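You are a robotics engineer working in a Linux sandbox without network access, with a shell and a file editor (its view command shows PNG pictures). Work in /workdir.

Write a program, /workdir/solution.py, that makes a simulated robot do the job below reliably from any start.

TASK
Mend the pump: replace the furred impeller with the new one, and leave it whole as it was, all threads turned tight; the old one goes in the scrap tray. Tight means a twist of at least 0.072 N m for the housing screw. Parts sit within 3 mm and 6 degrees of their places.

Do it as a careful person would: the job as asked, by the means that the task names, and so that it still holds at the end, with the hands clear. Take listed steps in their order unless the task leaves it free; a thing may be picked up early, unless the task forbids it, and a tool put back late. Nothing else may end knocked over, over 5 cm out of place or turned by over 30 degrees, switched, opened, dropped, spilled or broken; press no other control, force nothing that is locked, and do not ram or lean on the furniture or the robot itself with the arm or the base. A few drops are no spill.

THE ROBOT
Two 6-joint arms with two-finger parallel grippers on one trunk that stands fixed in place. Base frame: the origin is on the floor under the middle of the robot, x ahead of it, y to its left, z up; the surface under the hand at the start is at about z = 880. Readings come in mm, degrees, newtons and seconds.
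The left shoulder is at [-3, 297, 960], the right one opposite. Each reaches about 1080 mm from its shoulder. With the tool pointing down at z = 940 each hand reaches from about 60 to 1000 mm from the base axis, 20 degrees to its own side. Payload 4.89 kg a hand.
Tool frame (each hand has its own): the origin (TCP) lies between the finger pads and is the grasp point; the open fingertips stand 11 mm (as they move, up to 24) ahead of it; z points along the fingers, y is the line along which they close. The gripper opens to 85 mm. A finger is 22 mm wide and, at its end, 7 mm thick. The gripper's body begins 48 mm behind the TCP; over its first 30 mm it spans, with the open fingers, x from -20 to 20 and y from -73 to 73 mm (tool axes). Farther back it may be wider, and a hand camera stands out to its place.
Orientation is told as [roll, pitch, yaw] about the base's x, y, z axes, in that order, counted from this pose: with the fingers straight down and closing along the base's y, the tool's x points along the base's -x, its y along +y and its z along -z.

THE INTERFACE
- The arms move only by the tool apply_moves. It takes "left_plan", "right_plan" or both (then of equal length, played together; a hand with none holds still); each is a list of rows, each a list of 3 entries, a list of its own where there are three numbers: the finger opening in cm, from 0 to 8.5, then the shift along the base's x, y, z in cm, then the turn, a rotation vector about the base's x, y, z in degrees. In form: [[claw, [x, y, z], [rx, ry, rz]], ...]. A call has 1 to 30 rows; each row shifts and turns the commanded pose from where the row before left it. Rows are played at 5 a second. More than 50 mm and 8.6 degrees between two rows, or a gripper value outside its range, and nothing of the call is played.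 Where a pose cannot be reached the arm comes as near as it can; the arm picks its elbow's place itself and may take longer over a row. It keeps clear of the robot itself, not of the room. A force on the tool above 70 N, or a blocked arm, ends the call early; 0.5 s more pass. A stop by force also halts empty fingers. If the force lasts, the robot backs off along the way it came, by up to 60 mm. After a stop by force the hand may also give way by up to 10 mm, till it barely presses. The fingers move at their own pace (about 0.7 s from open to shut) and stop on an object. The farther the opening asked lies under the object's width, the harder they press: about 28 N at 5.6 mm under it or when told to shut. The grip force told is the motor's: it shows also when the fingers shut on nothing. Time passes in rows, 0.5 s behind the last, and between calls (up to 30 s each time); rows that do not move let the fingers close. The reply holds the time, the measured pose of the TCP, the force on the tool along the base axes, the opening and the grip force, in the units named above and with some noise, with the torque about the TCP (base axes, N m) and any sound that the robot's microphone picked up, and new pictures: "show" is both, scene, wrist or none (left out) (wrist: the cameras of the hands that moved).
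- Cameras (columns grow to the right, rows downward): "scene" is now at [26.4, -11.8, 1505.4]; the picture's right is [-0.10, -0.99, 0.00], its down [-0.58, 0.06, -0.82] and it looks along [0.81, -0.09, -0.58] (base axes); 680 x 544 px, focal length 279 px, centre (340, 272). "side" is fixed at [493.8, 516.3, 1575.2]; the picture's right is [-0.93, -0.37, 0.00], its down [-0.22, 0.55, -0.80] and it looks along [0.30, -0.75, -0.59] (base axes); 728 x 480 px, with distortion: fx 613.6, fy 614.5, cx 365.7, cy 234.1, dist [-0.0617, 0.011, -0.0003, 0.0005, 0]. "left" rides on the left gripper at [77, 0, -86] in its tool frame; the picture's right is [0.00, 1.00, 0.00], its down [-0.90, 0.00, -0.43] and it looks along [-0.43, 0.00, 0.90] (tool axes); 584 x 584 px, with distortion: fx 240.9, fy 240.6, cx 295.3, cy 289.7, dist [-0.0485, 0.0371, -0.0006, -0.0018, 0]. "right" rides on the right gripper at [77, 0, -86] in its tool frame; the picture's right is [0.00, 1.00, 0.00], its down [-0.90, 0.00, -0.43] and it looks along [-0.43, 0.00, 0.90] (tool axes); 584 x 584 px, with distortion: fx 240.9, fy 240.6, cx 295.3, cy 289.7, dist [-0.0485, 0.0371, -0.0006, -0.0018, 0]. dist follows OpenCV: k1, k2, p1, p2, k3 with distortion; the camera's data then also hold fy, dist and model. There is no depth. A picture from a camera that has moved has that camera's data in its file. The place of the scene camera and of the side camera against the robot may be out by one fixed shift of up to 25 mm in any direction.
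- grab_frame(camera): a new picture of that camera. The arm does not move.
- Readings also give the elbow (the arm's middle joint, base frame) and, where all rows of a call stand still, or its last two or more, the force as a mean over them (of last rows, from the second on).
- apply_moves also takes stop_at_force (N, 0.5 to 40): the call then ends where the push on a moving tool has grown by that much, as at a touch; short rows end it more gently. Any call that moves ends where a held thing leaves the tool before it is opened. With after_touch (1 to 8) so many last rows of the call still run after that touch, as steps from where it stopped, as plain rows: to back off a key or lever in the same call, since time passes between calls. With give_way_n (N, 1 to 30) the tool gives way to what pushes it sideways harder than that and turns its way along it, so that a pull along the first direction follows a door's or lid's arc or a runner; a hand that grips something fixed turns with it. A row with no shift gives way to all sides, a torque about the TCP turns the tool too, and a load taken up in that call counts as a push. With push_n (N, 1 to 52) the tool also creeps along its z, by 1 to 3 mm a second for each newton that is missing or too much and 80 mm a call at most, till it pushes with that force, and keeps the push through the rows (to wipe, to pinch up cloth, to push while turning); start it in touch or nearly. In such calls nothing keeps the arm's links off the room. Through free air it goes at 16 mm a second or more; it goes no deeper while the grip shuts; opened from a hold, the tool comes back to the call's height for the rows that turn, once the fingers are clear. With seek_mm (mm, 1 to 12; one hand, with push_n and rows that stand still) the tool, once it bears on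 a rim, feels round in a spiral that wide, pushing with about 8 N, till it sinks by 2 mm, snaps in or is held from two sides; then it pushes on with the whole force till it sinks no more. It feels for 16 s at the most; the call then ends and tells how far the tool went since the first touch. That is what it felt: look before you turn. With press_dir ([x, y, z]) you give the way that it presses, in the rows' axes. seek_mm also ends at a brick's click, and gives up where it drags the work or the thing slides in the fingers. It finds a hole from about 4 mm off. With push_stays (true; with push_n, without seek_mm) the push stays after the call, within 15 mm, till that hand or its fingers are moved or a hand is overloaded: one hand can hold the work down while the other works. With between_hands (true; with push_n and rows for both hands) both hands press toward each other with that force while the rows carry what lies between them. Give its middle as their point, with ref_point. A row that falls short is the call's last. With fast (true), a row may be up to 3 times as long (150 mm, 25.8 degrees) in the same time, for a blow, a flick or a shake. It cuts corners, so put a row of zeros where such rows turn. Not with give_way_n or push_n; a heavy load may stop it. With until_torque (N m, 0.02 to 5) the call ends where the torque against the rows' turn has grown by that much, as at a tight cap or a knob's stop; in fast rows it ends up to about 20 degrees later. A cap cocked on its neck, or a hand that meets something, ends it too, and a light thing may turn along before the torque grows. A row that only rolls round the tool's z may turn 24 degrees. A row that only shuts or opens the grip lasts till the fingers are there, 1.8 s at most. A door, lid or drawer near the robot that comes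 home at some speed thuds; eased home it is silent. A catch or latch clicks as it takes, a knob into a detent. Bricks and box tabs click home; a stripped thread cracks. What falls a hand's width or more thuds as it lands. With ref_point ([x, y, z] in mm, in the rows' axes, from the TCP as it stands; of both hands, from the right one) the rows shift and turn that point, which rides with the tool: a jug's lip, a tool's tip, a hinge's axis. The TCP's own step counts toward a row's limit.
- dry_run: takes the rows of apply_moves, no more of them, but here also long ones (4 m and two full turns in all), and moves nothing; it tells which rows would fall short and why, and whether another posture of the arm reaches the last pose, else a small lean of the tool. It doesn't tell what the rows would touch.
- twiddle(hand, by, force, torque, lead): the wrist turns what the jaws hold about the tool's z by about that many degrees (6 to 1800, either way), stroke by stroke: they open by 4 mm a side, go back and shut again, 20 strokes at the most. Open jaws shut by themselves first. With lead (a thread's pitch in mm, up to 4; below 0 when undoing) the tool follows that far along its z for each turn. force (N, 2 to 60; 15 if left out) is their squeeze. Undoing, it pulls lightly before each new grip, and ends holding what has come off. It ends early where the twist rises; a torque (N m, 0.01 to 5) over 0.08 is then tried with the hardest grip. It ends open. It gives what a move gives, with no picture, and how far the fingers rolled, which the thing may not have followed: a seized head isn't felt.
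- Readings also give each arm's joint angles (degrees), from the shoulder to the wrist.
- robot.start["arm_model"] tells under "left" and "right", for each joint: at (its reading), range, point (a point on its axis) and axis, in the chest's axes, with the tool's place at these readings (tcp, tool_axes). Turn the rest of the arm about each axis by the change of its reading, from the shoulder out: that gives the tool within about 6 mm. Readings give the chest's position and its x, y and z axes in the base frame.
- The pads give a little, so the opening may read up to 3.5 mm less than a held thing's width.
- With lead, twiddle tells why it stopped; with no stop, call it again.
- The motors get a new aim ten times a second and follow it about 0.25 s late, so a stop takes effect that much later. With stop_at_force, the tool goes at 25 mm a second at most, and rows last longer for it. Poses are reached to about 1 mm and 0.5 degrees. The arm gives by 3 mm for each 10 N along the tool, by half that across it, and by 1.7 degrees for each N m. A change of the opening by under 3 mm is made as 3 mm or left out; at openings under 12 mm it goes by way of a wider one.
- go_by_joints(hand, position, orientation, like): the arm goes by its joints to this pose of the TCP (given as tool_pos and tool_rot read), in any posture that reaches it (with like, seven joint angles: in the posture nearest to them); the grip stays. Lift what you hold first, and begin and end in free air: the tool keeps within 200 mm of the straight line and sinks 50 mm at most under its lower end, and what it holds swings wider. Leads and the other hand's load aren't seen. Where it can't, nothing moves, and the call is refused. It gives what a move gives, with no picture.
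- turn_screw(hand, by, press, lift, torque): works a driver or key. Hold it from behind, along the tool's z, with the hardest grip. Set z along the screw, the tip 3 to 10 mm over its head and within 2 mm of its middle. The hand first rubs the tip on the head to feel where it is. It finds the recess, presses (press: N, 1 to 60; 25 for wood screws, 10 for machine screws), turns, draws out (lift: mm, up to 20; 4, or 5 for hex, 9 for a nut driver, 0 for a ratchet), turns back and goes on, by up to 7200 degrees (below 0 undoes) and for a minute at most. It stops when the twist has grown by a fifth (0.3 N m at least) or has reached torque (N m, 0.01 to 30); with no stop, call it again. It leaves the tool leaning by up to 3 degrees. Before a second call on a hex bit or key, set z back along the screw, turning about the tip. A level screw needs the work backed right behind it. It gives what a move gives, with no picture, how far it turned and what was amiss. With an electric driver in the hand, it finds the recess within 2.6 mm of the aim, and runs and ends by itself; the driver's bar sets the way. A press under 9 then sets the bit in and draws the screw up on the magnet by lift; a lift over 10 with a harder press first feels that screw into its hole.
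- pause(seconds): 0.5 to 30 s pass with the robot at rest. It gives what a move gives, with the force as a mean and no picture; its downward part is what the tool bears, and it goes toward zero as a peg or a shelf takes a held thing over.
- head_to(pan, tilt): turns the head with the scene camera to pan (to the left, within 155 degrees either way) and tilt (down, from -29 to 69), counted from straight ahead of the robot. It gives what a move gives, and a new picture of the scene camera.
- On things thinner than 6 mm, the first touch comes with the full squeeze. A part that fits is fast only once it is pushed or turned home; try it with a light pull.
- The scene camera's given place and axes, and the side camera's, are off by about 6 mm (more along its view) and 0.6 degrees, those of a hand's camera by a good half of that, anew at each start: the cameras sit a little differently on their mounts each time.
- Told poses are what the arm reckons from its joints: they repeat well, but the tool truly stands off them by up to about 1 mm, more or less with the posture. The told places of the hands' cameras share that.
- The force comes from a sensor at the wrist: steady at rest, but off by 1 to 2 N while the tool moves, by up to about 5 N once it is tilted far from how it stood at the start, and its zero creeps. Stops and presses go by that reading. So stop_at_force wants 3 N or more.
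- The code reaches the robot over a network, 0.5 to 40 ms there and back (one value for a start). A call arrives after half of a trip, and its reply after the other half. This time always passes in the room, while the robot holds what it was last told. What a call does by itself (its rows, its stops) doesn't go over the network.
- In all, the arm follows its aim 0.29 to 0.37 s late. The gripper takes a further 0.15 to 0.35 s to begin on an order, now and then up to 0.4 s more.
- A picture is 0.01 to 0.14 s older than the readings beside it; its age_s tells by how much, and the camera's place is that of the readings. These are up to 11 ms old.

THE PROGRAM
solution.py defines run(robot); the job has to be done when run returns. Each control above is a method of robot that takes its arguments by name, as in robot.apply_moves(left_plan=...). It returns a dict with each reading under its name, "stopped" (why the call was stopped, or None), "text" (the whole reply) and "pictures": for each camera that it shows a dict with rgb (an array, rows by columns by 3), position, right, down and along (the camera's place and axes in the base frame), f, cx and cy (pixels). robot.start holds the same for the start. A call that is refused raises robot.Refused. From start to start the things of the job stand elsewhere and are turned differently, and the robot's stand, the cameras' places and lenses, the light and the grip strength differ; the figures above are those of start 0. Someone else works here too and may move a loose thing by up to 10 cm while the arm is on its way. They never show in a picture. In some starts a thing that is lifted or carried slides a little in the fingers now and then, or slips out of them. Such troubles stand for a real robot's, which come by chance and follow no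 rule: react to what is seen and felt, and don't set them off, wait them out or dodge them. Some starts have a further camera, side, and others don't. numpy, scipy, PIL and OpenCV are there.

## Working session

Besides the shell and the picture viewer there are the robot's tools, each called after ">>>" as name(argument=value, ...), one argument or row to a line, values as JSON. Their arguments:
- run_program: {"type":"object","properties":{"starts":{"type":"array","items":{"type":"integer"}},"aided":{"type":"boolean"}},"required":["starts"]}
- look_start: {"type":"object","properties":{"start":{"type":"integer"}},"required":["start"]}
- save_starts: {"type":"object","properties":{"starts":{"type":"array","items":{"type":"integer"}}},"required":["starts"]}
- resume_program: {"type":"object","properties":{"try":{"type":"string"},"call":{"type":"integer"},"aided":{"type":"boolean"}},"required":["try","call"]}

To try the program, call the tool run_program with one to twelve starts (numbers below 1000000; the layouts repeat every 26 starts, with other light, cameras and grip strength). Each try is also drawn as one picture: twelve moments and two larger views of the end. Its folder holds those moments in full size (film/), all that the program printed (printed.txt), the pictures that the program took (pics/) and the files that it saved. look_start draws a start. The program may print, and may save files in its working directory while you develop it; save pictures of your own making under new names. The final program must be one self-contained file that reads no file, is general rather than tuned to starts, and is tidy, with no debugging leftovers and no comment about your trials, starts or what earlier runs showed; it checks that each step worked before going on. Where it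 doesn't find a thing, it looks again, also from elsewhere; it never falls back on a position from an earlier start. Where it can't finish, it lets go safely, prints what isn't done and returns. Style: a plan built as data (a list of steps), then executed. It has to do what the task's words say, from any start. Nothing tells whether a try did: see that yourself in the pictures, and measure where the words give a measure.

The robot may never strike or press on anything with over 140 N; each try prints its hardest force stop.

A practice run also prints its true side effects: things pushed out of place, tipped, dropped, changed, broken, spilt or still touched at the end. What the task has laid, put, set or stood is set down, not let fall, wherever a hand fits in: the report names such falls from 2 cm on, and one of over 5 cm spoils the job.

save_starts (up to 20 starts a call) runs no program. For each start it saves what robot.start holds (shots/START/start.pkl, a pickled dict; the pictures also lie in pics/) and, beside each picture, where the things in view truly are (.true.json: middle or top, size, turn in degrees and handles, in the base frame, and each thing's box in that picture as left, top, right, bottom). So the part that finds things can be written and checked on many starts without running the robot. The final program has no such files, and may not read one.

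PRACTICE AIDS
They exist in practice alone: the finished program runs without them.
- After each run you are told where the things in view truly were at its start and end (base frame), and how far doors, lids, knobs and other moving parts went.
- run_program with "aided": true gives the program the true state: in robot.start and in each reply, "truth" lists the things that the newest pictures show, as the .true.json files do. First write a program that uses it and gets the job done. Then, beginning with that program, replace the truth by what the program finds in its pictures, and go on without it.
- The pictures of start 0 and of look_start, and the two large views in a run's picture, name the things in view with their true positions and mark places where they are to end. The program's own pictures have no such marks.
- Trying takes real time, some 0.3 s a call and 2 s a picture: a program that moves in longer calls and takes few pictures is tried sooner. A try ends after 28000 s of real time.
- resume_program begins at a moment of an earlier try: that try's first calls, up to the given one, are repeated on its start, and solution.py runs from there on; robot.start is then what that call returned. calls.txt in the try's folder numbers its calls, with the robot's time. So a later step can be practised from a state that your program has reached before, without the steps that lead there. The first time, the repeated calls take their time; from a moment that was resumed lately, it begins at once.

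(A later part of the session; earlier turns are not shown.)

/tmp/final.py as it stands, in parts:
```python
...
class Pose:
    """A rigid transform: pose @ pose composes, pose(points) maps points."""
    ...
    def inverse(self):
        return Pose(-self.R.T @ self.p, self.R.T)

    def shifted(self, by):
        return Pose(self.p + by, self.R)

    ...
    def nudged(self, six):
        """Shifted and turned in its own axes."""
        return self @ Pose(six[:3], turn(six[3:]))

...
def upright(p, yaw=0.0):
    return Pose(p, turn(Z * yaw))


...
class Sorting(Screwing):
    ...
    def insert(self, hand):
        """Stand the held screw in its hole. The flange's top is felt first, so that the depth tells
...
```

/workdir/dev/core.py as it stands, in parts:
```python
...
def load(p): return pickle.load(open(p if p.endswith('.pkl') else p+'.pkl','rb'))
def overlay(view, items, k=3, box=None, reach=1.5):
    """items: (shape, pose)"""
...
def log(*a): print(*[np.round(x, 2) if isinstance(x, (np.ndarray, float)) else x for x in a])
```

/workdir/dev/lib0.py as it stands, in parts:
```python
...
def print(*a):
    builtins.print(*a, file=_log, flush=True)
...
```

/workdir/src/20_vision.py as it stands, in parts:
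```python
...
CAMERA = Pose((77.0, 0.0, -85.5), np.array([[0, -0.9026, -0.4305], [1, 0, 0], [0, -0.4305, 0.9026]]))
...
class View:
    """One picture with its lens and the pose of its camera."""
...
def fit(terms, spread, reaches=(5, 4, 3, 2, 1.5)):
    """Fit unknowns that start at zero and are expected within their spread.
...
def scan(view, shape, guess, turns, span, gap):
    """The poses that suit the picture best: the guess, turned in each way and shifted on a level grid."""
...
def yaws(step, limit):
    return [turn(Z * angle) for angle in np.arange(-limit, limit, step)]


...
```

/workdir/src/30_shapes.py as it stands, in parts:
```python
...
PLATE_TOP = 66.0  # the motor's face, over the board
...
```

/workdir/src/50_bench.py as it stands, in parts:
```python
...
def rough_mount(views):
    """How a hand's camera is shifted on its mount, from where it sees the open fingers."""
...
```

View /tmp/a.png

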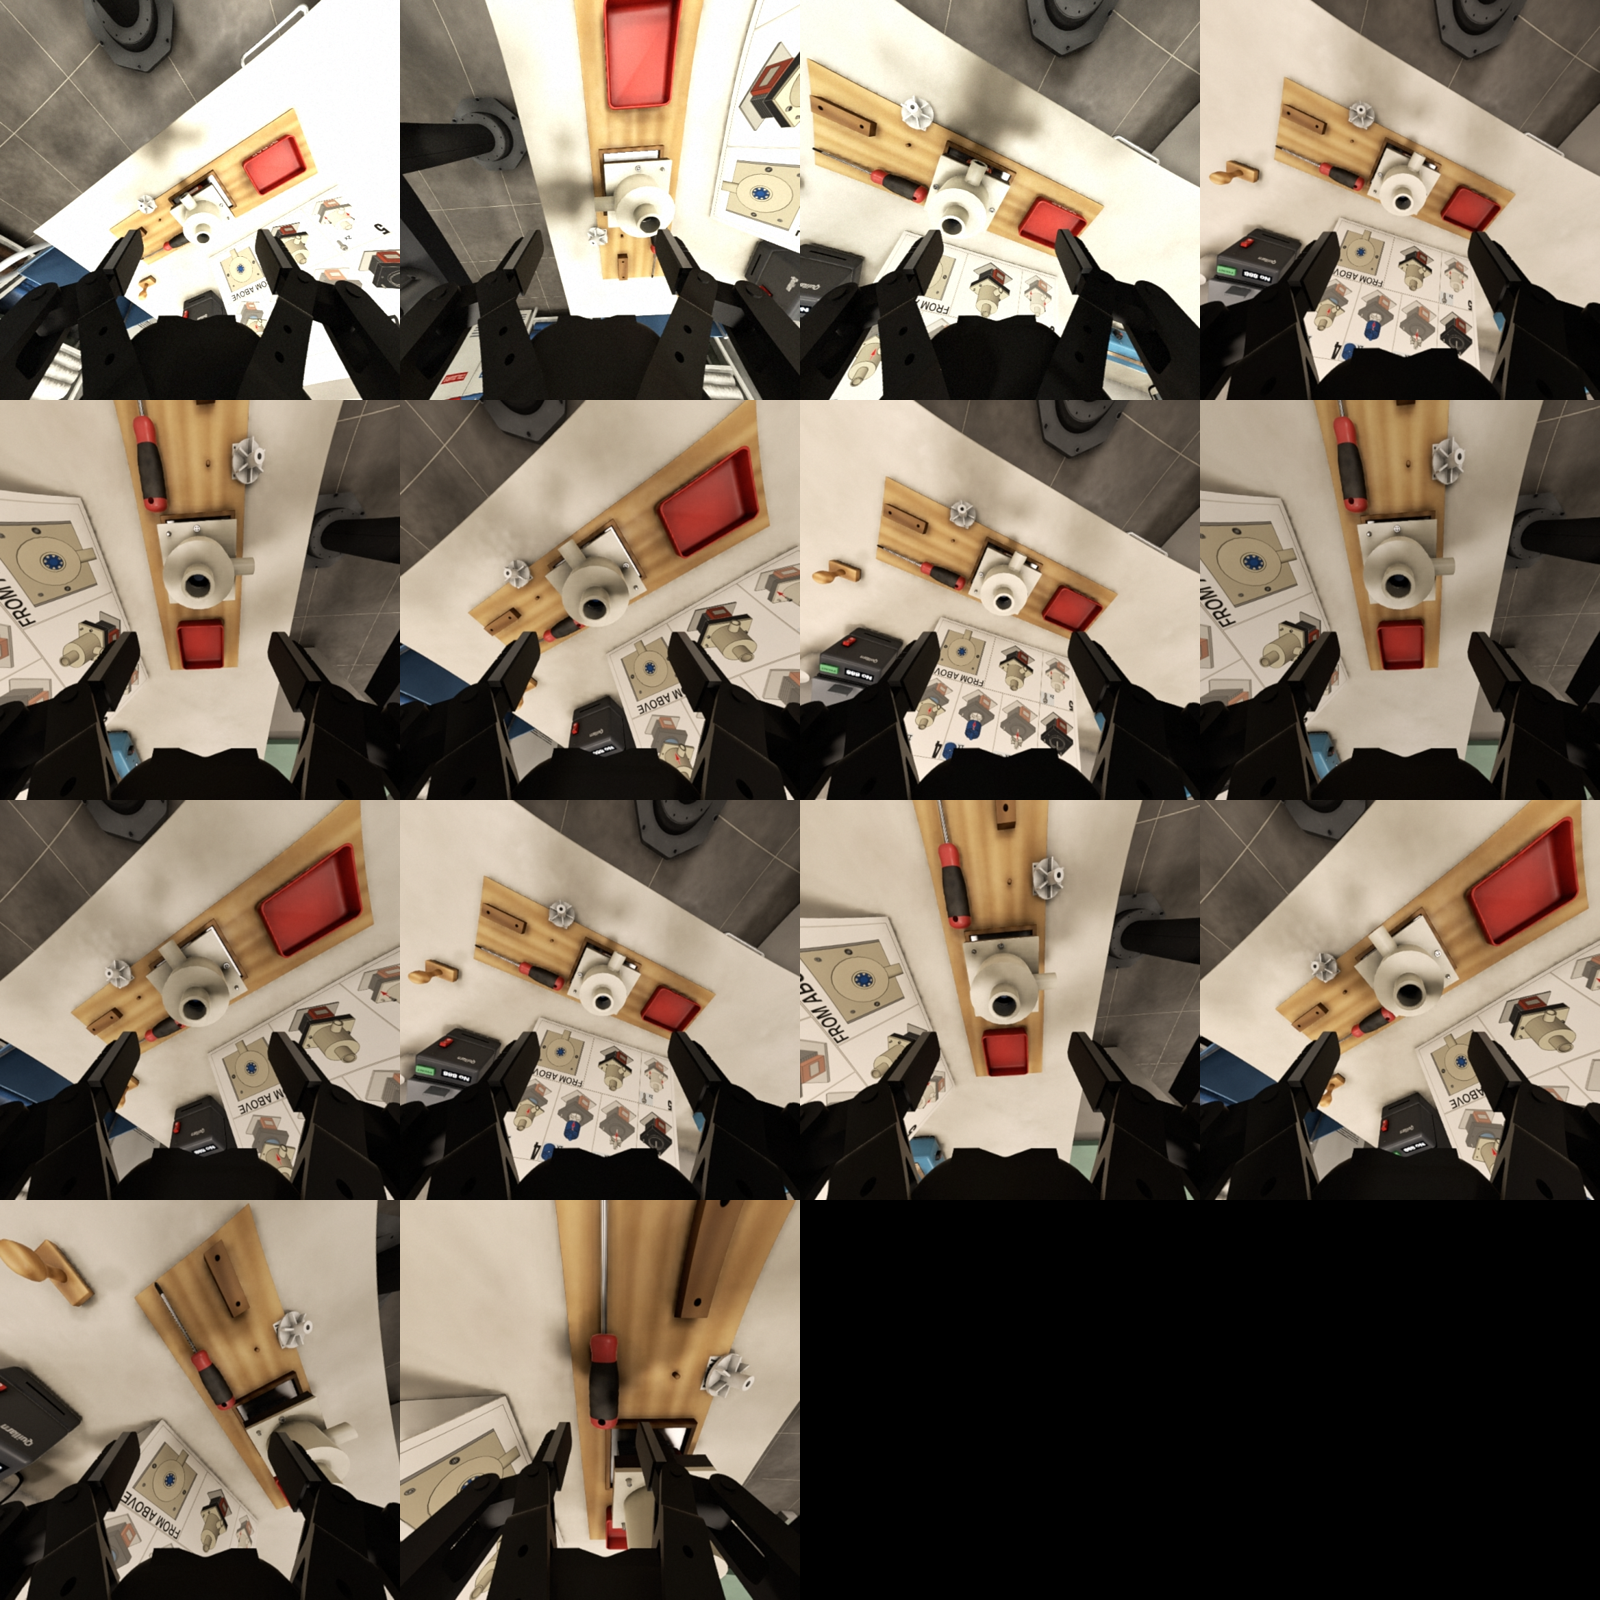

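```bash
cd /workdir && cat > dev/t99.py <<'EOF'
import sys; sys.path.insert(0,'/workdir/dev')
from core import *
import json
def jv(run,name,mount=np.zeros(6)):
    d=json.load(open(f'/workdir/runs/{run}/pics/{name}.json')); d['rgb']=np.array(Image.open(f'/workdir/runs/{run}/pics/{name}.png').convert('RGB'))
    return View(d,None,mount)
def calib(views,board):
    guess = scan(views[0], board_shape, board, yaws(1.5, 7), 80, 4.0)[0]
    g0=guess
    rough, terms = rough_mount(views), []
    guess = guess.shifted(views[0].told.R @ rough[:3])
    for view in views:
        def board_seen(x, view=view):
            return view.told.nudged(rough + x[:6]).inverse() @ guess.nudged(x[6:12])
        terms += [(view, board_shape, board_seen),
                  (view, housing_shape, lambda x, seen=board_seen: seen(x) @ Pose(Z * PLATE_TOP).nudged(x[12:])),
                  (view, fingers_shape, lambda x: CAMERA.nudged(rough + x[:6]).inverse())]
    x, shares = fit(terms, [4, 4, 4, 0.4, 0.4, 0.4, 10, 10, 10, 0.1, 0.1, 5, 2, 2, 0, 0, 0, 2],
                    (16, 12, 9, 7, 5, 4, 3, 2, 1.5, 1.5))
    b=guess.nudged(x[6:12])
    log('scan',g0.p,g0.yaw,'rough',rough[:3],'mount',rough+x[:6],'board',b.p,b.yaw,x[12:],'shares',np.reshape(shares,(3,3)).mean(0))
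    return upright(b.p,b.yaw),rough+x[:6]
if __name__=='__main__':
    run='060_start240'; board=upright((795,-70,890))
    for names in (['004_left','006_left','007_left'],['011_right','012_right','014_right'],['015_right','017_right','018_right'],['020_right','022_right','023_right']):
        views=[jv(run,n) for n in names]
        board,m=calib(views,board)
        cv2.imwrite(f'/tmp/c_{names[0]}.png',np.hstack([overlay(jv(run,n,m),[(board_shape,board),(housing_shape,board.shifted(Z*66)),(fingers_shape,jv(run,n).told@CAMERA.inverse())],2,(0,0,584,584)) for n in names[:2]])[...,::-1])
EOF
python3 dev/t99.py; grep -h "^calib" runs/056_*/log.txt | cut -c1-250
```

```text
scan [795. -74. 890.] 0.5 rough [ 2.11 -2.38 -2.73] mount [ 1.95 -2.39 -2.81 -0.    0.14  0.18] board [794.86 -70.89 888.97] 0.03 [-0.   -0.43  0.    0.    0.    0.06] shares [0.78 0.79 0.95]
scan [794.86 -54.89 888.97] 0.53 rough [-1.24 -0.73 13.53] mount [-0.78 -0.56 13.36  0.13 -0.29 -0.12] board [794.9  -69.51 889.02] 0.05 [ 0.13 -0.23  0.    0.    0.    0.01] shares [0.81 0.89 0.94]
scan [794.9  -53.51 889.02] 0.55 rough [-1.22 -0.73 13.53] mount [-0.89 -0.52 13.36  0.15 -0.21 -0.09] board [794.79 -68.63 888.75] 0.05 [ 0.2  13.1   0.    0.    0.    0.27] shares [0.81 0.13 0.95]
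scan [794.79 -76.63 888.75] 0.55 rough [-1.22 -0.72 13.55] mount [-0.85 -0.6  13.44  0.09 -0.24 -0.12] board [795.12 -69.34 889.12] 0.08 [ 0.11 -0.12  0.    0.    0.    0.02] shares [0.79 0.87 0.94]
calib right [-8.12  5.06 -0.27] [-2.46 -1.58 -0.44  0.    0.    0.  ] [-0.66 -0.57  0.22 -0.3   0.29 -0.04  2.11  3.01 -0.61 -0.03  0.02 -0.47  0.11 -0.16  0.    0.    0.    0.19] [0.86 0.9  0.88 0.7  0.89 1.   0.84 0.78 1.  ]
calib left [0.81 0.47 1.79] [ 0.8   1.22 -1.41  0.    0.    0.  ] [ 0.86  0.14  0.05  0.09 -0.43 -0.09 -1.8  -2.59 -1.89 -0.08 -0.   -0.56  0.35  0.26  0.    0.    0.   -0.03] [0.88 0.85 0.96 0.74 0.95 0.99 0.84 0.89 0.82]
calib left [  4.9  -14.     5.48] [ 2.16  1.95 -5.14  0.    0.    0.  ] [-0.48  0.4  -0.22  0.21  0.26  0.11  1.12  2.71 -5.56  0.01  0.03 -1.14 -0.04 -0.21  0.    0.    0.   -0.19] [0.83 0.87 0.97 0.64 0.74 0.85 0.81 0.69 0.84]
calib right [-2.48 -5.96  9.46] [ 2.81  2.67 -9.2   0.    0.    0.  ] [ 0.3   0.05  0.01  0.02 -0.09  0.09  2.36  3.38 -9.69 -0.   -0.01 -0.71  0.29  0.08  0.    0.    0.   -0.02] [0.92 0.97 1.   0.78 0.9  1.   0.84 0.9  1.  ]
calib right [-37.13  17.22  -2.97] [ 1.62 -1.64  2.5   0.    0.    0.  ] [-0.48 -0.28  0.17 -0.11  0.13 -0.24 -2.97  2.39  3.13  0.01 -0.04  1.13 -0.13 -0.83  0.    0.    0.    0.15] [0.85 0.88 0.97 0.75 0.92 1.   0.9  0.74 1.  ]
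calib left [ 1.93 -1.03 -3.63] [ 3.52 -1.29  3.41  0.    0.    0.  ] [ 0.61  0.71 -0.24  0.36 -0.22  0.17 -3.93  0.28  2.14 -0.02 -0.02 -0.46  0.34 -0.12  0.    0.    0.   -0.07] [0.93 0.87 0.88 0.78 0.94 0.91 0.89 0.88 0.96]
calib left [ 7.29  5.94 -0.31] [-2.14  0.29  0.48  0.    0.    0.  ] [-0.48 -0.58  0.19 -0.31  0.17 -0.15  2.33 -0.35 -0.34 -0.02  0.01  0.96  0.19 -0.26  0.    0.    0.   -0.02] [0.9  0.92 0.92 0.79 0.91 0.95 0.88 0.91 0.93]
calib right [ 2.23 -0.89 -8.33] [ 1.66 -0.49  9.    0.    0.    0.  ] [ 0.02  0.17 -0.06  0.1   0.01  0.06 -1.81  0.5   7.72 -0.01 -0.   -0.42  0.22  0.01  0.    0.    0.    0.01] [0.92 0.94 0.93 0.73 0.81 0.97 0.89 0.88 1.  ]
calib left [6.14 4.66 4.28] [-0.4   0.09 -4.7   0.    0.    0.  ] [ 0.28  0.22 -0.05  0.11 -0.14 -0.03  1.63 -1.92 -4.67 -0.1  -0.01 -0.29  0.02  0.12  0.    0.    0.   -0.03] [0.86 0.9  0.91 0.72 0.93 0.91 0.86 0.87 0.97]
calib right [ 0.01 -3.12 -3.85] [-1.13  1.91  5.17  0.    0.    0.  ] [-0.33 -0.44  0.13 -0.24  0.1  -0.18 -0.23  3.49  4.01 -0.01 -0.07  0.97  0.28  0.25  0.    0.    0.   -0.01] [0.88 0.95 0.91 0.69 0.89 1.   0.86 0.93 0.97]
calib left [ -4.01 -16.73  -1.46] [1.36 2.83 2.95 0.   0.   0.  ] [-0.65  0.15 -0.12  0.09  0.25 -0.16  1.37  3.77  0.38 -0.01  0.04 -0.38  0.43 -0.47  0.    0.    0.   -0.05] [0.88 0.97 0.96 0.72 0.9  0.85 0.87 0.87 0.99]
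calib right [-1.57 -2.81  5.98] [ 1.8   1.83 -5.74  0.    0.    0.  ] [-0.4   0.07 -0.04  0.02  0.2   0.06  1.68  2.64 -5.29 -0.03  0.02 -0.37  0.44 -0.14  0.    0.    0.   -0.03] [0.9  0.93 0.97 0.78 0.89 1.   0.89 0.89 1.  ]
calib right [-21.51   3.67   4.21] [-2.66 -1.54 -5.41  0.    0.    0.  ] [ 0.39  0.11  0.04  0.1  -0.06  0.27  1.38 -1.66 -3.59 -0.03 -0.06 -0.6   0.21 -0.17  0.    0.    0.    0.04] [0.91 0.91 1.   0.67 0.9  0.99 0.87 0.81 1.  ]
calib left [-1.45  1.77  3.49] [-0.88  4.45 -1.75  0.    0.    0.  ] [ 0.14 -0.57  0.18 -0.28 -0.11 -0.12  2.17 -2.17 -3.98 -0.04 -0.07  0.76  0.22 -0.    0.    0.    0.   -0.04] [0.94 0.92 0.85 0.76 0.93 1.   0.88 0.83 0.96]
calib left [-26.51 -14.05  10.28] [ 2.42  4.63 -9.19  0.    0.    0.  ] [ -0.11  -0.87   0.18  -0.4    0.02  -0.08   5.18   0.27 -10.57  -0.05   0.02  -0.43  -0.02  -0.06   0.     0.     0.     0.01] [0.88 0.89 0.96 0.67 0.88 0.85 0.87 0.82 0.97]
calib right [-0.29 -1.19 -6.38] [0.92 1.36 7.72 0.   0.   0.  ] [ 0.31 -0.51  0.22 -0.31 -0.1   0.15 -0.52  1.81  5.63 -0.   -0.   -0.54  0.37 -0.28  0.    0.    0.    0.03] [0.94 0.94 0.88 0.75 0.87 0.93 0.84 0.86 1.  ]
calib left [-12.39  14.77  -1.27] [-1.23 -0.2   1.31  0.    0.    0.  ] [ 0.12  0.23 -0.1   0.12 -0.05  0.02 -4.09  0.18  1.11 -0.08  0.04 -0.78 -0.37 -1.01  0.    0.    0.    0.02] [0.76 0.9  1.   0.73 0.69 1.   0.74 0.72 1.  ]
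calib right [-2.13 -3.16 -7.44] [ 3.88 -0.07  8.2   0.    0.    0.  ] [ 0.12 -0.44  0.49 -0.14 -0.21 -0.25  1.51  2.75  6.82 -0.    0.   -0.5   0.18 -0.33  0.    0.    0.    0.06] [0.87 0.92 0.86 0.68 0.87 1.   0.82 0.87 0.96]
calib right [-4.64  3.28  2.14] [ 3.02  2.18 -1.34  0.    0.    0.  ] [-0.05 -0.17  0.07 -0.09  0.03  0.02  0.31  0.19 -4.05 -0.04 -0.   -0.46  0.45 -0.28  0.    0.    0.    0.05] [0.89 0.87 0.99 0.73 0.87 0.97 0.87 0.81 0.99]
calib left [  2.23 -10.64  -8.25] [ 0.39  2.52 10.36  0.    0.    0.  ] [-0.16  0.01  0.1   0.04 -0.01 -0.2  -2.16 10.13  9.79 -0.03 -0.05  0.91  0.27 -0.    0.    0.    0.    0.1 ] [0.93 0.93 0.89 0.71 0.82 1.   0.85 0.8  0.97]
calib left [-18.89  -3.18   2.85] [ 2.25 -3.45 -4.77  0.    0.    0.  ] [-0.49  0.05  0.05  0.06  0.28  0.15  2.24  2.34 -4.71  0.03  0.02 -0.27  0.35 -0.61  0.    0.    0.   -0.03] [0.77 0.84 0.99 0.56 0.78 0.86 0.74 0.72 0.86]
calib right [ 1.34 -3.36  3.62] [ 3.14 -3.79 -5.8   0.    0.    0.  ] [-0.25  0.12  0.05  0.05  0.16  0.16 -1.22  2.96 -2.6  -0.01  0.05 -0.47  0.25 -0.46  0.    0.    0.    0.  ] [0.88 0.9  0.95 0.69 0.79 1.   0.73 0.77 1.  ]
calib right [-12.11   3.     1.87] [-2.86  3.35 -0.47  0.    0.    0.  ] [ 0.09 -0.33  0.07 -0.16 -0.02  0.05  2.5   1.11 -3.1  -0.06  0.02 -0.55  0.07 -0.54  0.    0.    0.    0.13] [0.86 0.87 1.   0.67 0.85 0.99 0.84 0.76 1.  ]
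calib left [0.48 0.79 3.76] [-4.49  0.14 -4.08  0.    0.    0.  ] [ 0.29  0.51 -0.1   0.25 -0.19 -0.17 -0.32 -1.65 -2.85 -0.03 -0.05 -0.51  0.06 -0.03  0.    0.    0.   -0.01] [0.87 0.86 0.77 0.75 0.97 1.   0.83 0.85 0.96]
```

```bash
cd /workdir && grep -l "fell short" runs/*/printed.txt; grep -h "Trying" runs/05[0-9]*/printed.txt runs/060*/printed.txt runs/04[6-9]*/printed.txt | sort | uniq -c | sort -rn | head -50
```

```text
runs/008_start4/printed.txt
runs/015_start4/printed.txt
runs/018_start21/printed.txt
runs/032_start16/printed.txt
runs/035_start106/printed.txt
runs/041_start200/printed.txt
runs/044_start300/printed.txt
runs/044_start301/printed.txt
runs/044_start302/printed.txt
runs/044_start303/printed.txt
runs/044_start304/printed.txt
runs/044_start305/printed.txt
runs/044_start306/printed.txt
runs/044_start307/printed.txt
runs/044_start308/printed.txt
runs/044_start309/printed.txt
runs/044_start310/printed.txt
runs/053_start373/printed.txt
runs/053_start374/printed.txt
runs/055_start391/printed.txt
runs/055_start401/printed.txt
runs/056_start227/printed.txt
runs/060_start237/printed.txt
runs/060_start241/printed.txt
     54 Trying to put in the right screw: the screw is not to be found.
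     23 Trying to put in the left screw: the screw is not to be found.
     10 Trying to take out the left screw: the screw has slipped out of the left hand.
      9 Trying to undo the left screw: the screwdriver has slipped out of the right hand.
      9 Trying to take out the right screw: the screw has slipped out of the right hand.
      8 Trying to take off the housing: the housing has slipped out of the right hand.
      7 Trying to take off the housing: the housing does not stand on the table.
      7 Trying to put in the right screw: the right hand fell short of its goal.
      6 Trying to tighten the second screw: the screwdriver's tip has not met the screw.
      6 Trying to put in the right screw: the screw must be laid down and gripped anew.
      6 Trying to put in the right screw: the screw has slipped out of the right hand.
      6 Trying to put in the left screw: the screw has slipped out of the left hand.
      5 Trying to tighten the first screw: the screwdriver's tip has not met the screw.
      5 Trying to put in the left screw: the screw must be laid down and gripped anew.
      5 Trying to fit the new impeller: the new impeller has slipped out of the right hand.
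      5 Trying to fit the housing: the housing does not go down on its seat.
      4 Trying to undo the left screw: no hand can get at the screwdriver.
      4 Trying to take out the left screw: no hand can get at the screwdriver.
      4 Trying to take off the strainer: the strainer is not to be found.
      4 Trying to take off the housing: the housing is not to be found.
      4 Trying to put the furred impeller in the scrap tray: the furred impeller has slipped out of the right hand.
      4 Trying to put in the right screw: the right hand has not got hold.
      4 Trying to put in the left screw: the left hand fell short of its goal.
      4 Trying to fit the new impeller: the new impeller has slipped out of the left hand.
      4 Trying to fit the new impeller: the new impeller does not sit right.
      4 Trying to fit the housing: the housing is not to be found.
      3 Trying to take off the housing: there is no free place for the housing.
      3 Trying to take off the housing: the housing has slipped out of the left hand.
      3 Trying to fit the strainer: the strainer has slipped out of the left hand.
      3 Trying to fit the new impeller: the new impeller is no longer where it was seen.
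      3 Trying to fit the new impeller: the left hand fell short of its goal.
      2 Trying to tighten the left screw: the screwdriver does not sit straight in the hand.
      2 Trying to take off the strainer: the strainer has slipped out of the right hand.
      2 Trying to take off the strainer: the strainer has slipped out of the left hand.
      2 Trying to take off the strainer: the strainer does not stand on the table.
      2 Trying to put the furred impeller in the scrap tray: the scrap tray is no longer where it was seen.
      2 Trying to fit the strainer: the strainer is no longer where it was seen.
      2 Trying to fit the strainer: the strainer does not sit right.
      2 Trying to fit the housing: the housing has slipped out of the right hand.
      2 Trying to calibrate the main hand's camera: the right camera does not see the pump on its board.
      1 Trying to undo the second screw: row 5 steps farther than a row can; nothing moved.
      1 Trying to undo the right screw: the screwdriver does not sit straight in the hand.
      1 Trying to undo the left screw: the screwdriver has slipped out of the left hand.
      1 Trying to undo the first screw: the screwdriver has slipped out of the right hand.
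      1 Trying to undo the first screw: the screwdriver has slid too far in the grip.
      1 Trying to tighten the left screw: the screwdriver has slipped out of the right hand.
      1 Trying to tighten the first screw: the screwdriver is not to be made out in the hand.
      1 Trying to take out the right screw: the screwdriver has slipped out of the right hand.
      1 Trying to take out the right screw: the screw does not come out.
      1 Trying to take out the left screw: the screwdriver has slipped out of the right hand.
```

```bash
cd /workdir && python3 - <<'EOF'
import json,glob,numpy as np
for run in ('060_start237','060_start241'):
    print(run)
    for f in sorted(glob.glob(f'runs/{run}/pics/*.json')):
        n=f.split('/')[-1][:-5]
        if 245<int(n[:3])<345:
            d=json.load(open(f)); print(n,d['position'],np.round(d['along'],2),np.round(d['right'],2))
EOF
sed -n 235,300p runs/060_start237/calls.txt | tr '\n' ';'
```

```text
060_start237
246_left [677.6, 263.7, 1051.5] [ 0.43  0.03 -0.9 ] [-0.06  1.    0.01]
253_left [717.5, 326.1, 1127.7] [ 0.23 -0.37 -0.9 ] [ 0.84  0.54 -0.  ]
254_left [731.8, 124.3, 1128.0] [ 0.11 -0.42 -0.9 ] [ 0.97  0.26 -0.  ]
255_left [731.8, 34.2, 1128.3] [ 0.11  0.42 -0.9 ] [-0.96  0.26  0.  ]
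256_left [666.8, 44.7, 1125.5] [ 0.07 -0.43 -0.9 ] [ 0.99  0.16 -0.  ]
258_left [658.1, 52.5, 1051.9] [ 0.11 -0.42 -0.9 ] [0.97 0.25 0.01]
266_left [684.4, 128.3, 1114.8] [ 0.33 -0.27 -0.91] [0.65 0.76 0.  ]
283_left [722.6, 141.9, 1189.7] [ 0.13 -0.41 -0.9 ] [ 0.95  0.32 -0.  ]
284_left [674.0, 114.4, 1120.1] [ 0.39 -0.2  -0.9 ] [ 0.45  0.89 -0.01]
293_left [675.3, 111.9, 1114.6] [ 0.39 -0.18 -0.9 ] [ 0.43  0.9  -0.  ]
300_left [732.5, 124.1, 1128.6] [ 0.11 -0.42 -0.9 ] [ 0.97  0.26 -0.  ]
301_left [731.3, 35.1, 1128.5] [ 0.12  0.41 -0.9 ] [-0.96  0.27 -0.  ]
302_left [579.7, 353.6, 1113.8] [ 0.23 -0.36 -0.9 ] [ 0.84  0.54 -0.  ]
303_left [539.9, 314.3, 1062.3] [ 0.42 -0.1  -0.9 ] [ 0.22  0.98 -0.  ]
312_left [667.6, 94.8, 1133.7] [ 0.42 -0.09 -0.9 ] [ 0.22  0.98 -0.  ]
319_left [730.6, 123.7, 1128.4] [ 0.11 -0.42 -0.9 ] [0.96 0.26 0.  ]
320_left [730.9, 34.5, 1128.4] [ 0.11  0.41 -0.9 ] [-0.97  0.26 -0.  ]
321_left [593.2, 144.3, 1128.4] [ 0.1  -0.42 -0.9 ] [0.97 0.23 0.  ]
323_left [544.0, 119.2, 1088.8] [ 0.36 -0.23 -0.9 ] [ 0.53  0.85 -0.  ]
331_left [678.2, 118.1, 1189.8] [ 0.36 -0.22 -0.9 ] [ 0.52  0.85 -0.  ]
060_start241
250_left [596.1, 236.3, 1114.5] [ 0.16 -0.4  -0.9 ] [ 0.93  0.37 -0.  ]
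251_left [720.2, 323.1, 1123.3] [ 0.23 -0.36 -0.9 ] [ 0.84  0.54 -0.  ]
252_left [724.7, 141.3, 1190.1] [ 0.14 -0.41 -0.9 ] [ 0.95  0.32 -0.  ]
253_left [678.0, 112.9, 1118.5] [ 0.38 -0.2  -0.9 ] [ 0.44  0.9  -0.01]
261_left [678.6, 263.0, 1051.3] [ 0.43  0.03 -0.9 ] [-0.06  1.   -0.  ]
269_left [719.6, 325.6, 1127.9] [ 0.23 -0.37 -0.9 ] [ 0.84  0.54 -0.01]
270_left [733.7, 123.1, 1127.8] [ 0.1  -0.42 -0.9 ] [ 0.97  0.25 -0.01]
271_left [731.3, 34.0, 1127.9] [ 0.12  0.41 -0.9 ] [-0.96  0.27 -0.01]
272_left [726.5, -14.6, 1125.2] [ 0.06 -0.43 -0.9 ] [ 0.99  0.15 -0.  ]
273_left [719.5, -3.7, 1052.0] [ 0.1  -0.43 -0.9 ] [ 0.97  0.24 -0.01]
282_left [690.3, 131.8, 1113.0] [ 0.31 -0.3  -0.9 ] [ 0.7   0.71 -0.  ]
299_left [724.3, 143.1, 1188.9] [ 0.14 -0.41 -0.9 ] [ 0.95  0.32 -0.  ]
300_left [675.1, 116.8, 1120.6] [ 0.39 -0.21 -0.9 ] [ 0.44  0.9  -0.01]
306_left [674.0, 107.0, 1112.8] [ 0.4  -0.16 -0.9 ] [ 0.38  0.93 -0.  ]
316_left [732.9, 122.6, 1128.1] [ 0.11 -0.41 -0.9 ] [0.97 0.26 0.  ]
317_left [733.4, 33.4, 1127.7] [ 0.11  0.41 -0.9 ] [-0.97  0.26  0.  ]
318_left [596.0, 237.1, 1112.7] [ 0.16 -0.41 -0.9 ] [ 0.93  0.36 -0.  ]
319_left [550.5, 206.0, 1061.6] [ 0.4  -0.18 -0.9 ] [ 0.4   0.92 -0.  ]
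328_left [674.5, 107.6, 1134.6] [ 0.4  -0.16 -0.9 ] [0.38 0.93 0.  ]
333_left [733.4, 124.6, 1127.6] [ 0.11 -0.42 -0.9 ] [ 0.96  0.26 -0.  ]
334_left [732.5, 34.0, 1127.5] [ 0.12  0.42 -0.9 ] [-0.97  0.26 -0.01]
335_left [595.9, 143.0, 1128.4] [ 0.1  -0.42 -0.9 ] [0.97 0.23 0.  ]
336_left [546.5, 120.2, 1087.8] [ 0.37 -0.24 -0.9 ] [ 0.53  0.85 -0.01]
235 562.9 s apply_moves;236 564.4 s apply_moves;237 567.0 s apply_moves;238 568.2 s apply_moves;239 569.5 s apply_moves;240 572.1 s apply_moves;241 573.8 s apply_moves;242 574.8 s apply_moves;243 576.7 s apply_moves;244 579.0 s apply_moves;245 580.5 s apply_moves;246 581.7 s apply_moves;247 583.0 s apply_moves;248 584.6 s apply_moves;249 586.0 s apply_moves;250 586.9 s apply_moves;251 589.9 s apply_moves;252 591.6 s apply_moves;253 592.9 s apply_moves;254 594.2 s apply_moves;255 595.4 s apply_moves;256 599.1 s apply_moves;257 600.6 s apply_moves;258 601.8 s apply_moves;259 604.5 s apply_moves;260 609.3 s apply_moves;261 613.9 s apply_moves;262 616.3 s apply_moves;263 617.9 s apply_moves;264 619.1 s apply_moves;265 620.4 s apply_moves;266 622.2 s apply_moves;267 623.6 s apply_moves;268 624.5 s apply_moves;269 627.5 s apply_moves;270 632.6 s apply_moves;271 633.9 s apply_moves;272 635.2 s apply_moves;273 636.4 s apply_moves;274 640.1 s apply_moves;275 641.3 s apply_moves;276 642.8 s apply_moves;277 645.6 s apply_moves;278 650.5 s apply_moves;279 655.4 s apply_moves;280 657.9 s apply_moves;281 659.2 s apply_moves;282 660.5 s apply_moves;283 661.7 s apply_moves;284 664.0 s apply_moves;285 666.1 s apply_moves;286 666.9 s apply_moves;287 671.9 s apply_moves;288 675.8 s apply_moves;289 677.1 s apply_moves;290 678.4 s apply_moves;291 679.6 s apply_moves;292 684.3 s apply_moves;293 685.5 s apply_moves;294 686.8 s apply_moves;295 688.0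 s apply_moves;296 689.2 s apply_moves;297 690.5 s apply_moves;298 691.7 s apply_moves;299 693.0 s apply_moves;300 694.2 s apply_moves;
```

```bash
cd /workdir && for r in 053_start373 053_start374 055_start391 055_start401; do echo == $r; grep -B14 -A3 "TROUBLE the .* fell short" runs/$r/log.txt | grep -v "  T " | cut -c1-230 | head -40; done; grep "Trying" runs/053_start37[34]/printed.txt runs/055_start{391,401}/printed.txt
```

```text
== 053_start373
STEP put in the right screw t 1235.5
TROUBLE the right hand fell short of its goal t 1244.5
STEP put in the right screw t 1249.4
TROUBLE the right hand fell short of its goal t 1251.3
== 053_start374
grip t 823.4 left [796.1, 28.9, 996.1] [-0.1, -0.6, -28.4] F [-0.5, -0.5, 0.7] T [0.07, -0.07, 0.01] op 15.2 41.6 J 38.5 -9.7 
  pic 80 left
      in hand new impeller jump 0.88 [0.45 0.   0.26] [0.71 0.   0.26] -0.11 pad 1.29 0.56
      reckoned [795.35  28.99 990.57]
   STOP left 834.5 stopped in row 6 (left hand): the force on the tool changed by as much as was asked; the commanded pose now lies on the row's line, as far along as th
put t 834.5 left [796.2, 28.2, 1016.6] [0.0, -0.5, -56.0] F [0.4, 0.3, 0.6] T [-0.05, 0.04, -0.03] op 15.2 41.6 J 34.6 -37.3 stopped in row 6 (left hand): the force on the tool changed by as much as was asked; the commanded pose n
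      left [ 0.08  0.34 23.12]
seek t 853.9 left [795.9, 28.5, 996.2] [0.1, -0.1, -55.6] F [-7.3, 10.9, 9.7] T [0.13, 0.17, -0.08] op 14.8 41.6 J 37.3 -36.8 
    X left joints allow a turn about the tool's z of: [130.0, -210.0]
      left [-0.32  0.9   2.73]
seek t 871.8 left [797.5, 28.0, 995.6] [-0.1, -0.1, -55.3] F [-9.4, 13.3, 9.8] T [0.16, 0.0, 0.06] op 14.8 41.9 J 36.5 -36.6 
    X left joints allow a turn about the tool's z of: [130.0, -210.0]
      left [1.17 0.32 2.13]
TROUBLE the left hand fell short of its goal t 874.9
--
STEP put in the right screw t 1249.8
TROUBLE the right hand fell short of its goal t 1258.7
STEP put in the right screw t 1263.4
TROUBLE the right hand fell short of its goal t 1265.2
== 055_start391
  pic 116 right
  pic 117 right
  pic 118 right
      speck -10.0 [595.22  96.28 884.52] -101.52 0.57590926
  pic 119 right
  pic 120 right
  pic 121 right
      speck 0 [790.56 120.03 894.46] -79.61 0.78590095
  pic 122 right
      speck -10.0 [ 980.11 -115.69  884.83] 124.55 0.5882709
      speck -10.0 [1004.12  -59.71  884.3 ] -168.72 0.65383255
      speck -10.0 [1001.13   52.45  884.63] -153.47 0.63070345
  pic 123 right
      speck -10.0 [ 716.58 -247.55  884.51] -109.89 0.5876923
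TROUBLE the right hand fell short of its goal t 1158.9
STEP put in the right screw t 1164.0
TROUBLE the right hand fell short of its goal t 1166.4
== 055_start401
      speck -10.0 [ 679.66 -311.18  884.86] 65.94 0.65674734
  pic 79 left
      speck -10.0 [ 730.39 -269.14  884.54] 99.87 0.7893689
      speck -10.0 [ 712.16 -284.6   884.88] 70.19 0.60766995
  pic 80 left
      speck 0 [938.23  52.11 894.89] -129.14 0.5443068
      speck -10.0 [946.28  52.62 884.81] -129.27 0.5420851
      speck -10.0 [1046.41 -140.45  884.63] 163.5 0.71523654
      speck -10.0 [1019.12  -42.55  884.67] -115.21 0.61635095
  pic 81 left
  pic 82 left
      speck -10.0 [ 729.89 -269.3   884.54] 106.77 0.79203
      speck -10.0 [ 640.5  -319.59  884.39] 3.15 0.5955611
      speck -10.0 [ 645.15 -226.73  884.32] 103.93 0.51265424
TROUBLE the left hand fell short of its goal t 816.3
STEP put in the left screw t 822.1
TROUBLE the left hand fell short of its goal t 824.1
STEP put in the left screw t 829.8
TROUBLE the left hand fell short of its goal t 831.9
STEP put in the left screw t 837.4
TROUBLE the left hand fell short of its goal t 839.4
runs/053_start373/printed.txt:Trying to undo the left screw: the screwdriver has slipped out of the right hand.
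runs/053_start373/printed.txt:Trying to take out the left screw: the screw has slipped out of the left hand.
runs/053_start373/printed.txt:Trying to take off the housing: the housing has slipped out of the right hand.
runs/053_start373/printed.txt:Trying to put the furred impeller in the scrap tray: the furred impeller has slipped out of the right hand.
runs/053_start373/printed.txt:Trying to put the furred impeller in the scrap tray: the furred impeller is no longer where it was seen.
runs/053_start373/printed.txt:Trying to put the furred impeller in the scrap tray: the scrap tray is no longer where it was seen.
runs/053_start373/printed.txt:Trying to fit the new impeller: the new impeller has slipped out of the right hand.
runs/053_start373/printed.txt:Trying to put in the right screw: the screw is not to be found.
runs/053_start373/printed.txt:Trying to put in the right screw: the screw is not to be found.
runs/053_start373/printed.txt:Trying to put in the right screw: the screw is not to be found.
runs/053_start373/printed.txt:Trying to put in the right screw: the right hand fell short of its goal.
runs/053_start373/printed.txt:Trying to put in the right screw: the right hand fell short of its goal.
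runs/053_start374/printed.txt:Trying to undo the left screw: the screwdriver has slipped out of the left hand.
runs/053_start374/printed.txt:Trying to take out the right screw: the screw has slipped out of the right hand.
runs/053_start374/printed.txt:Trying to put the furred impeller in the scrap tray: the furred impeller has slipped out of the left hand.
runs/053_start374/printed.txt:Trying to fit the new impeller: the new impeller is no longer where it was seen.
runs/053_start374/printed.txt:Trying to fit the new impeller: the new impeller has slipped out of the left hand.
runs/053_start374/printed.txt:Trying to fit the new impeller: the left hand fell short of its goal.
runs/053_start374/printed.txt:Trying to fit the strainer: the strainer has slipped out of the left hand.
runs/053_start374/printed.txt:Trying to put in the right screw: the screw is not to be found.
runs/053_start374/printed.txt:Trying to put in the right screw: the screw is not to be found.
runs/053_start374/printed.txt:Trying to put in the right screw: the screw is not to be found.
runs/053_start374/printed.txt:Trying to put in the right screw: the right hand fell short of its goal.
runs/053_start374/printed.txt:Trying to put in the right screw: the right hand fell short of its goal.
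runs/055_start391/printed.txt:Trying to put in the left screw: the screw has slipped out of the left hand.
runs/055_start391/printed.txt:Trying to put in the right screw: the screw is not to be found.
runs/055_start391/printed.txt:Trying to put in the right screw: the screw is not to be found.
runs/055_start391/printed.txt:Trying to put in the right screw: the screw is not to be found.
runs/055_start391/printed.txt:Trying to put in the right screw: the right hand fell short of its goal.
runs/055_start391/printed.txt:Trying to put in the right screw: the right hand fell short of its goal.
runs/055_start401/printed.txt:Trying to put in the left screw: the screw has slipped out of the left hand.
runs/055_start401/printed.txt:Trying to put in the left screw: the left hand fell short of its goal.
runs/055_start401/printed.txt:Trying to put in the left screw: the left hand fell short of its goal.
runs/055_start401/printed.txt:Trying to put in the left screw: the left hand fell short of its goal.
runs/055_start401/printed.txt:Trying to put in the left screw: the left hand fell short of its goal.
```

```bash
cd /workdir && for f in $(grep -l "^seek" runs/0[45]*/log.txt); do echo == $f; grep -B4 -A6 "^seek" $f | grep -v "  T \|   X \|STOP\|  pic" | grep "seek\|left \[\|SEAT\|TROUBLE" | cut -c1-170; done | head -150; echo; grep -c "^put t" runs/05[3-6]*/log.txt | awk -F: '{s+=$2} END{print s}'
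```

```text
== runs/040_start204/log.txt
put t 483.8 left [745.6, 78.4, 1013.4] [-0.2, 0.5, -35.0] F [0.3, -0.5, 0.0] T [0.07, 0.05, -0.03] op 15.7 38.1 J 56.4 -18.6 stopped in row 8 (left hand): the force on th
      left [ 0.27 -0.24 20.1 ]
seek t 492.4 left [744.5, 78.2, 993.2] [0.0, 0.4, -34.8] F [0.6, 0.8, 1.0] T [0.1, -0.07, -0.01] op 15.7 37.5 J 59.2 -18.3 
      left [-0.7  -0.37 -0.1 ]
== runs/040_start207/log.txt
put t 485.3 left [745.6, 79.2, 1012.7] [0.0, -0.5, -4.8] F [-0.5, 0.5, -0.2] T [-0.06, -0.07, 0.0] op 14.8 19.7 J 58.0 11.6 stopped in row 8 (left hand): the force on the
      left [ 0.33 -0.4  20.  ]
seek t 494.2 left [744.9, 79.5, 992.5] [0.1, -0.2, -4.7] F [1.1, 0.3, 0.0] T [0.02, -0.07, 0.0] op 14.8 19.8 J 60.0 11.7 
      left [-0.56 -0.02 -0.2 ]
== runs/040_start208/log.txt
      left [ 0.44  0.03 20.36]
seek t 516.7 right [795.3, -119.9, 993.5] [-0.3, -0.4, 49.5] F [1.0, 1.0, 1.0] T [-0.04, -0.04, 0.0] op 15.6 30.9 J 52.2 -37.0 
      left [-0.09  0.04  0.46]
== runs/047_start212/log.txt
      left [ 0.55 -0.01  4.  ]
seek t 499.2 right [845.7, -120.3, 991.9] [0.0, -0.2, -3.6] F [0.0, -0.2, 0.3] T [0.02, 0.14, -0.03] op 16.0 27.8 J 35.0 15.3 
      left [ 1.4   0.49 -0.4 ]
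== runs/047_start215/log.txt
put t 480.4 left [745.8, 81.0, 1013.1] [0.1, -0.1, -3.7] F [-0.3, 0.6, -1.2] T [-0.07, -0.06, -0.01] op 15.6 42.9 J 57.5 12.6 stopped in row 7 (left hand): the force on t
      left [-0.06 -0.18 19.8 ]
seek t 487.6 left [746.7, 80.9, 993.5] [0.1, -0.1, -3.6] F [-4.3, 0.9, -1.0] T [-0.14, -0.06, 0.01] op 15.6 42.9 J 59.5 12.7 
      left [ 0.84 -0.28  0.2 ]
== runs/047_start216/log.txt
      left [ 0.27 -0.45 20.  ]
seek t 563.4 right [794.6, -69.9, 993.0] [0.0, 0.0, 19.8] F [5.3, -2.1, 7.7] T [0.01, 0.05, 0.06] op 14.7 37.8 J 45.1 -3.8 
      left [-0.    0.33 -0.3 ]
== runs/047_start219/log.txt
      left [ 0.15 -0.02 20.1 ]
seek t 517.5 right [846.2, -118.0, 992.5] [0.0, 0.6, 32.7] F [0.1, -0.6, 0.0] T [0.04, 0.01, -0.01] op 14.8 40.5 J 32.7 -20.8 
      left [ 0.09  1.02 -0.2 ]
== runs/052_start341/log.txt
put t 550.0 left [744.6, 78.9, 1011.9] [-0.1, 0.0, -39.3] F [0.8, -1.0, -0.7] T [0.11, -0.13, -0.01] op 14.9 34.8 J 57.6 -23.0 stopped in row 8 (left hand): the force on 
      left [ 0.43  0.36 19.6 ]
seek t 557.4 left [745.3, 78.7, 992.4] [-0.2, -0.1, -39.3] F [-1.6, -0.3, 0.9] T [0.1, 0.05, -0.01] op 14.9 34.8 J 59.7 -22.9 
      left [1.13 0.07 0.1 ]
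== runs/052_start342/log.txt
      left [-0.97 -0.07 14.9 ]
seek t 636.9 right [843.0, -121.0, 992.4] [-0.1, -2.9, -3.3] F [1.6, 3.0, 8.1] T [-0.11, -0.24, -0.04] op 16.1 28.9 J 41.1 15.2 
      left [-1.85 -0.65  0.4 ]
== runs/053_start374/log.txt
put t 834.5 left [796.2, 28.2, 1016.6] [0.0, -0.5, -56.0] F [0.4, 0.3, 0.6] T [-0.05, 0.04, -0.03] op 15.2 41.6 J 34.6 -37.3 stopped in row 6 (left hand): the force on th
      left [ 0.08  0.34 23.12]
seek t 853.9 left [795.9, 28.5, 996.2] [0.1, -0.1, -55.6] F [-7.3, 10.9, 9.7] T [0.13, 0.17, -0.08] op 14.8 41.6 J 37.3 -36.8 
      left [-0.32  0.9   2.73]
seek t 871.8 left [797.5, 28.0, 995.6] [-0.1, -0.1, -55.3] F [-9.4, 13.3, 9.8] T [0.16, 0.0, 0.06] op 14.8 41.9 J 36.5 -36.6 
      left [1.17 0.32 2.13]
TROUBLE the left hand fell short of its goal t 874.9
put t 902.2 left [795.9, 28.3, 1015.8] [0.1, 0.4, -32.3] F [-0.6, 0.7, 0.2] T [-0.11, -0.1, -0.03] op 16.0 41.6 J 33.0 -13.5 stopped in row 7 (left hand): the force on th
      left [ 0.29 -0.31 22.89]
seek t 910.3 left [796.6, 29.3, 995.4] [0.1, 0.4, -32.4] F [-1.3, 0.8, 0.0] T [-0.04, -0.07, -0.01] op 16.0 41.5 J 36.4 -13.6 
      left [0.99 0.69 2.49]
== runs/053_start375/log.txt
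      left [-0.06  0.07 19.7 ]
seek t 707.0 right [846.6, -118.5, 993.5] [-0.2, 0.1, 32.9] F [-1.1, -0.1, 2.3] T [-0.03, -0.11, 0.02] op 14.9 37.7 J 33.8 -21.0 
      left [1.  0.7 0.1]
== runs/054_start376/log.txt
      left [ 0.26  0.13 19.7 ]
seek t 668.1 right [796.0, -120.4, 992.5] [-0.1, -0.1, 52.1] F [-0.7, -0.1, 3.0] T [-0.05, -0.05, 0.0] op 15.6 25.4 J 51.6 -39.6 
      left [ 1.14  0.73 -0.7 ]
== runs/054_start384/log.txt
      left [-0.17 -0.07 21.05]
seek t 691.3 right [795.7, -19.5, 993.9] [-0.1, -0.1, 26.5] F [-0.1, 0.7, -0.2] T [-0.08, -0.02, 0.04] op 15.1 43.8 J 35.9 -7.1 
      left [0.56 0.55 0.85]
== runs/054_start388/log.txt
      left [-0.01 -0.24 16.4 ]
seek t 694.2 right [844.5, -120.9, 991.8] [0.1, -0.1, 37.7] F [1.0, 2.4, 6.9] T [-0.02, 0.13, 0.02] op 14.8 42.8 J 35.3 -26.1 
      left [-0.39 -0.66 -0.79]
      left [-0.62  0.51  5.7 ]
seek t 752.6 right [843.9, -121.1, 1018.6] [-0.1, -0.1, 33.7] F [1.6, 0.8, 6.8] T [-0.14, -0.02, 0.11] op 15.6 43.1 J 30.9 -22.1 
      left [-0.52 -1.    5.1 ]
seek t 770.5 right [843.4, -120.9, 1018.0] [0.3, 0.1, 33.3] F [1.3, 2.5, 6.3] T [-0.06, -0.08, -0.12] op 15.6 42.7 J 30.5 -21.7 
      left [-1.42 -0.57  4.51]
== runs/055_start391/log.txt
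put t 538.2 left [794.8, 29.5, 1014.2] [0.0, -0.2, -45.4] F [-0.3, -0.3, -0.3] T [0.03, -0.06, 0.03] op 16.0 39.2 J 35.3 -26.7 stopped in row 7 (left hand): the force on 
      left [-0.5   0.13 20.43]
seek t 545.4 left [796.2, 29.8, 994.0] [-0.1, -0.1, -45.4] F [-2.5, 0.2, 1.5] T [0.08, 0.04, 0.0] op 16.0 38.8 J 37.6 -26.8 
      left [0.8  0.43 0.23]
== runs/055_start392/log.txt
      left [ 0.02 -0.5  22.64]
seek t 1088.3 right [795.8, -72.0, 992.6] [0.1, -2.8, 46.6] F [-0.3, -0.5, 1.1] T [0.05, -0.04, 0.0] op 16.0 25.0 J 49.2 -31.2 
      left [-0.25 -0.75  1.24]
== runs/055_start396/log.txt
      left [ 0.06  0.19 21.86]
seek t 645.8 right [796.6, -71.2, 992.7] [-0.3, -2.3, 18.0] F [-0.1, -0.1, 0.6] T [0.05, -0.11, 0.01] op 14.8 39.8 J 48.5 -2.1 
      left [-0.65 -0.72  0.96]
== runs/055_start399/log.txt
      left [-0.36 -0.31 22.46]
seek t 667.8 right [796.0, -20.6, 992.8] [-0.1, -2.3, 20.6] F [-0.5, -0.2, 0.3] T [0.01, -0.07, 0.01] op 14.8 43.4 J 40.5 -1.3 
      left [-0.92 -0.81  0.85]
== runs/056_start231/log.txt
      left [-0.23  0.06 20.2 ]
seek t 599.6 right [796.3, -70.3, 992.7] [0.2, -0.2, 51.0] F [-1.8, 1.9, 1.5] T [0.07, -0.02, 0.0] op 16.1 25.7 J 44.8 -35.1 
      left [ 0.82 -0.32  0.1 ]
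      left [-0.54 -0.15  4.1 ]
seek t 657.7 right [793.6, -71.2, 1012.9] [0.1, -0.1, 43.4] F [-0.8, -1.0, 8.2] T [0.02, 0.02, 0.07] op 16.1 25.7 J 43.0 -27.5 
      left [-1.65 -0.87 -0.8 ]
== runs/056_start233/log.txt
put t 546.1 left [744.5, 79.9, 1004.3] [0.3, -0.3, -4.8] F [1.3, 0.2, -0.2] T [-0.08, -0.02, 0.03] op 14.8 29.3 J 58.8 11.6 stopped in row 10 (left hand): the force on th
      left [ 0.2   0.12 11.7 ]
seek t 553.0 left [745.4, 79.7, 992.5] [0.2, 0.1, -4.9] F [-1.5, 0.4, 0.8] T [-0.05, 0.0, 0.02] op 14.8 29.2 J 59.4 11.5 
      left [ 0.83 -0.12 -0.1 ]

265
```

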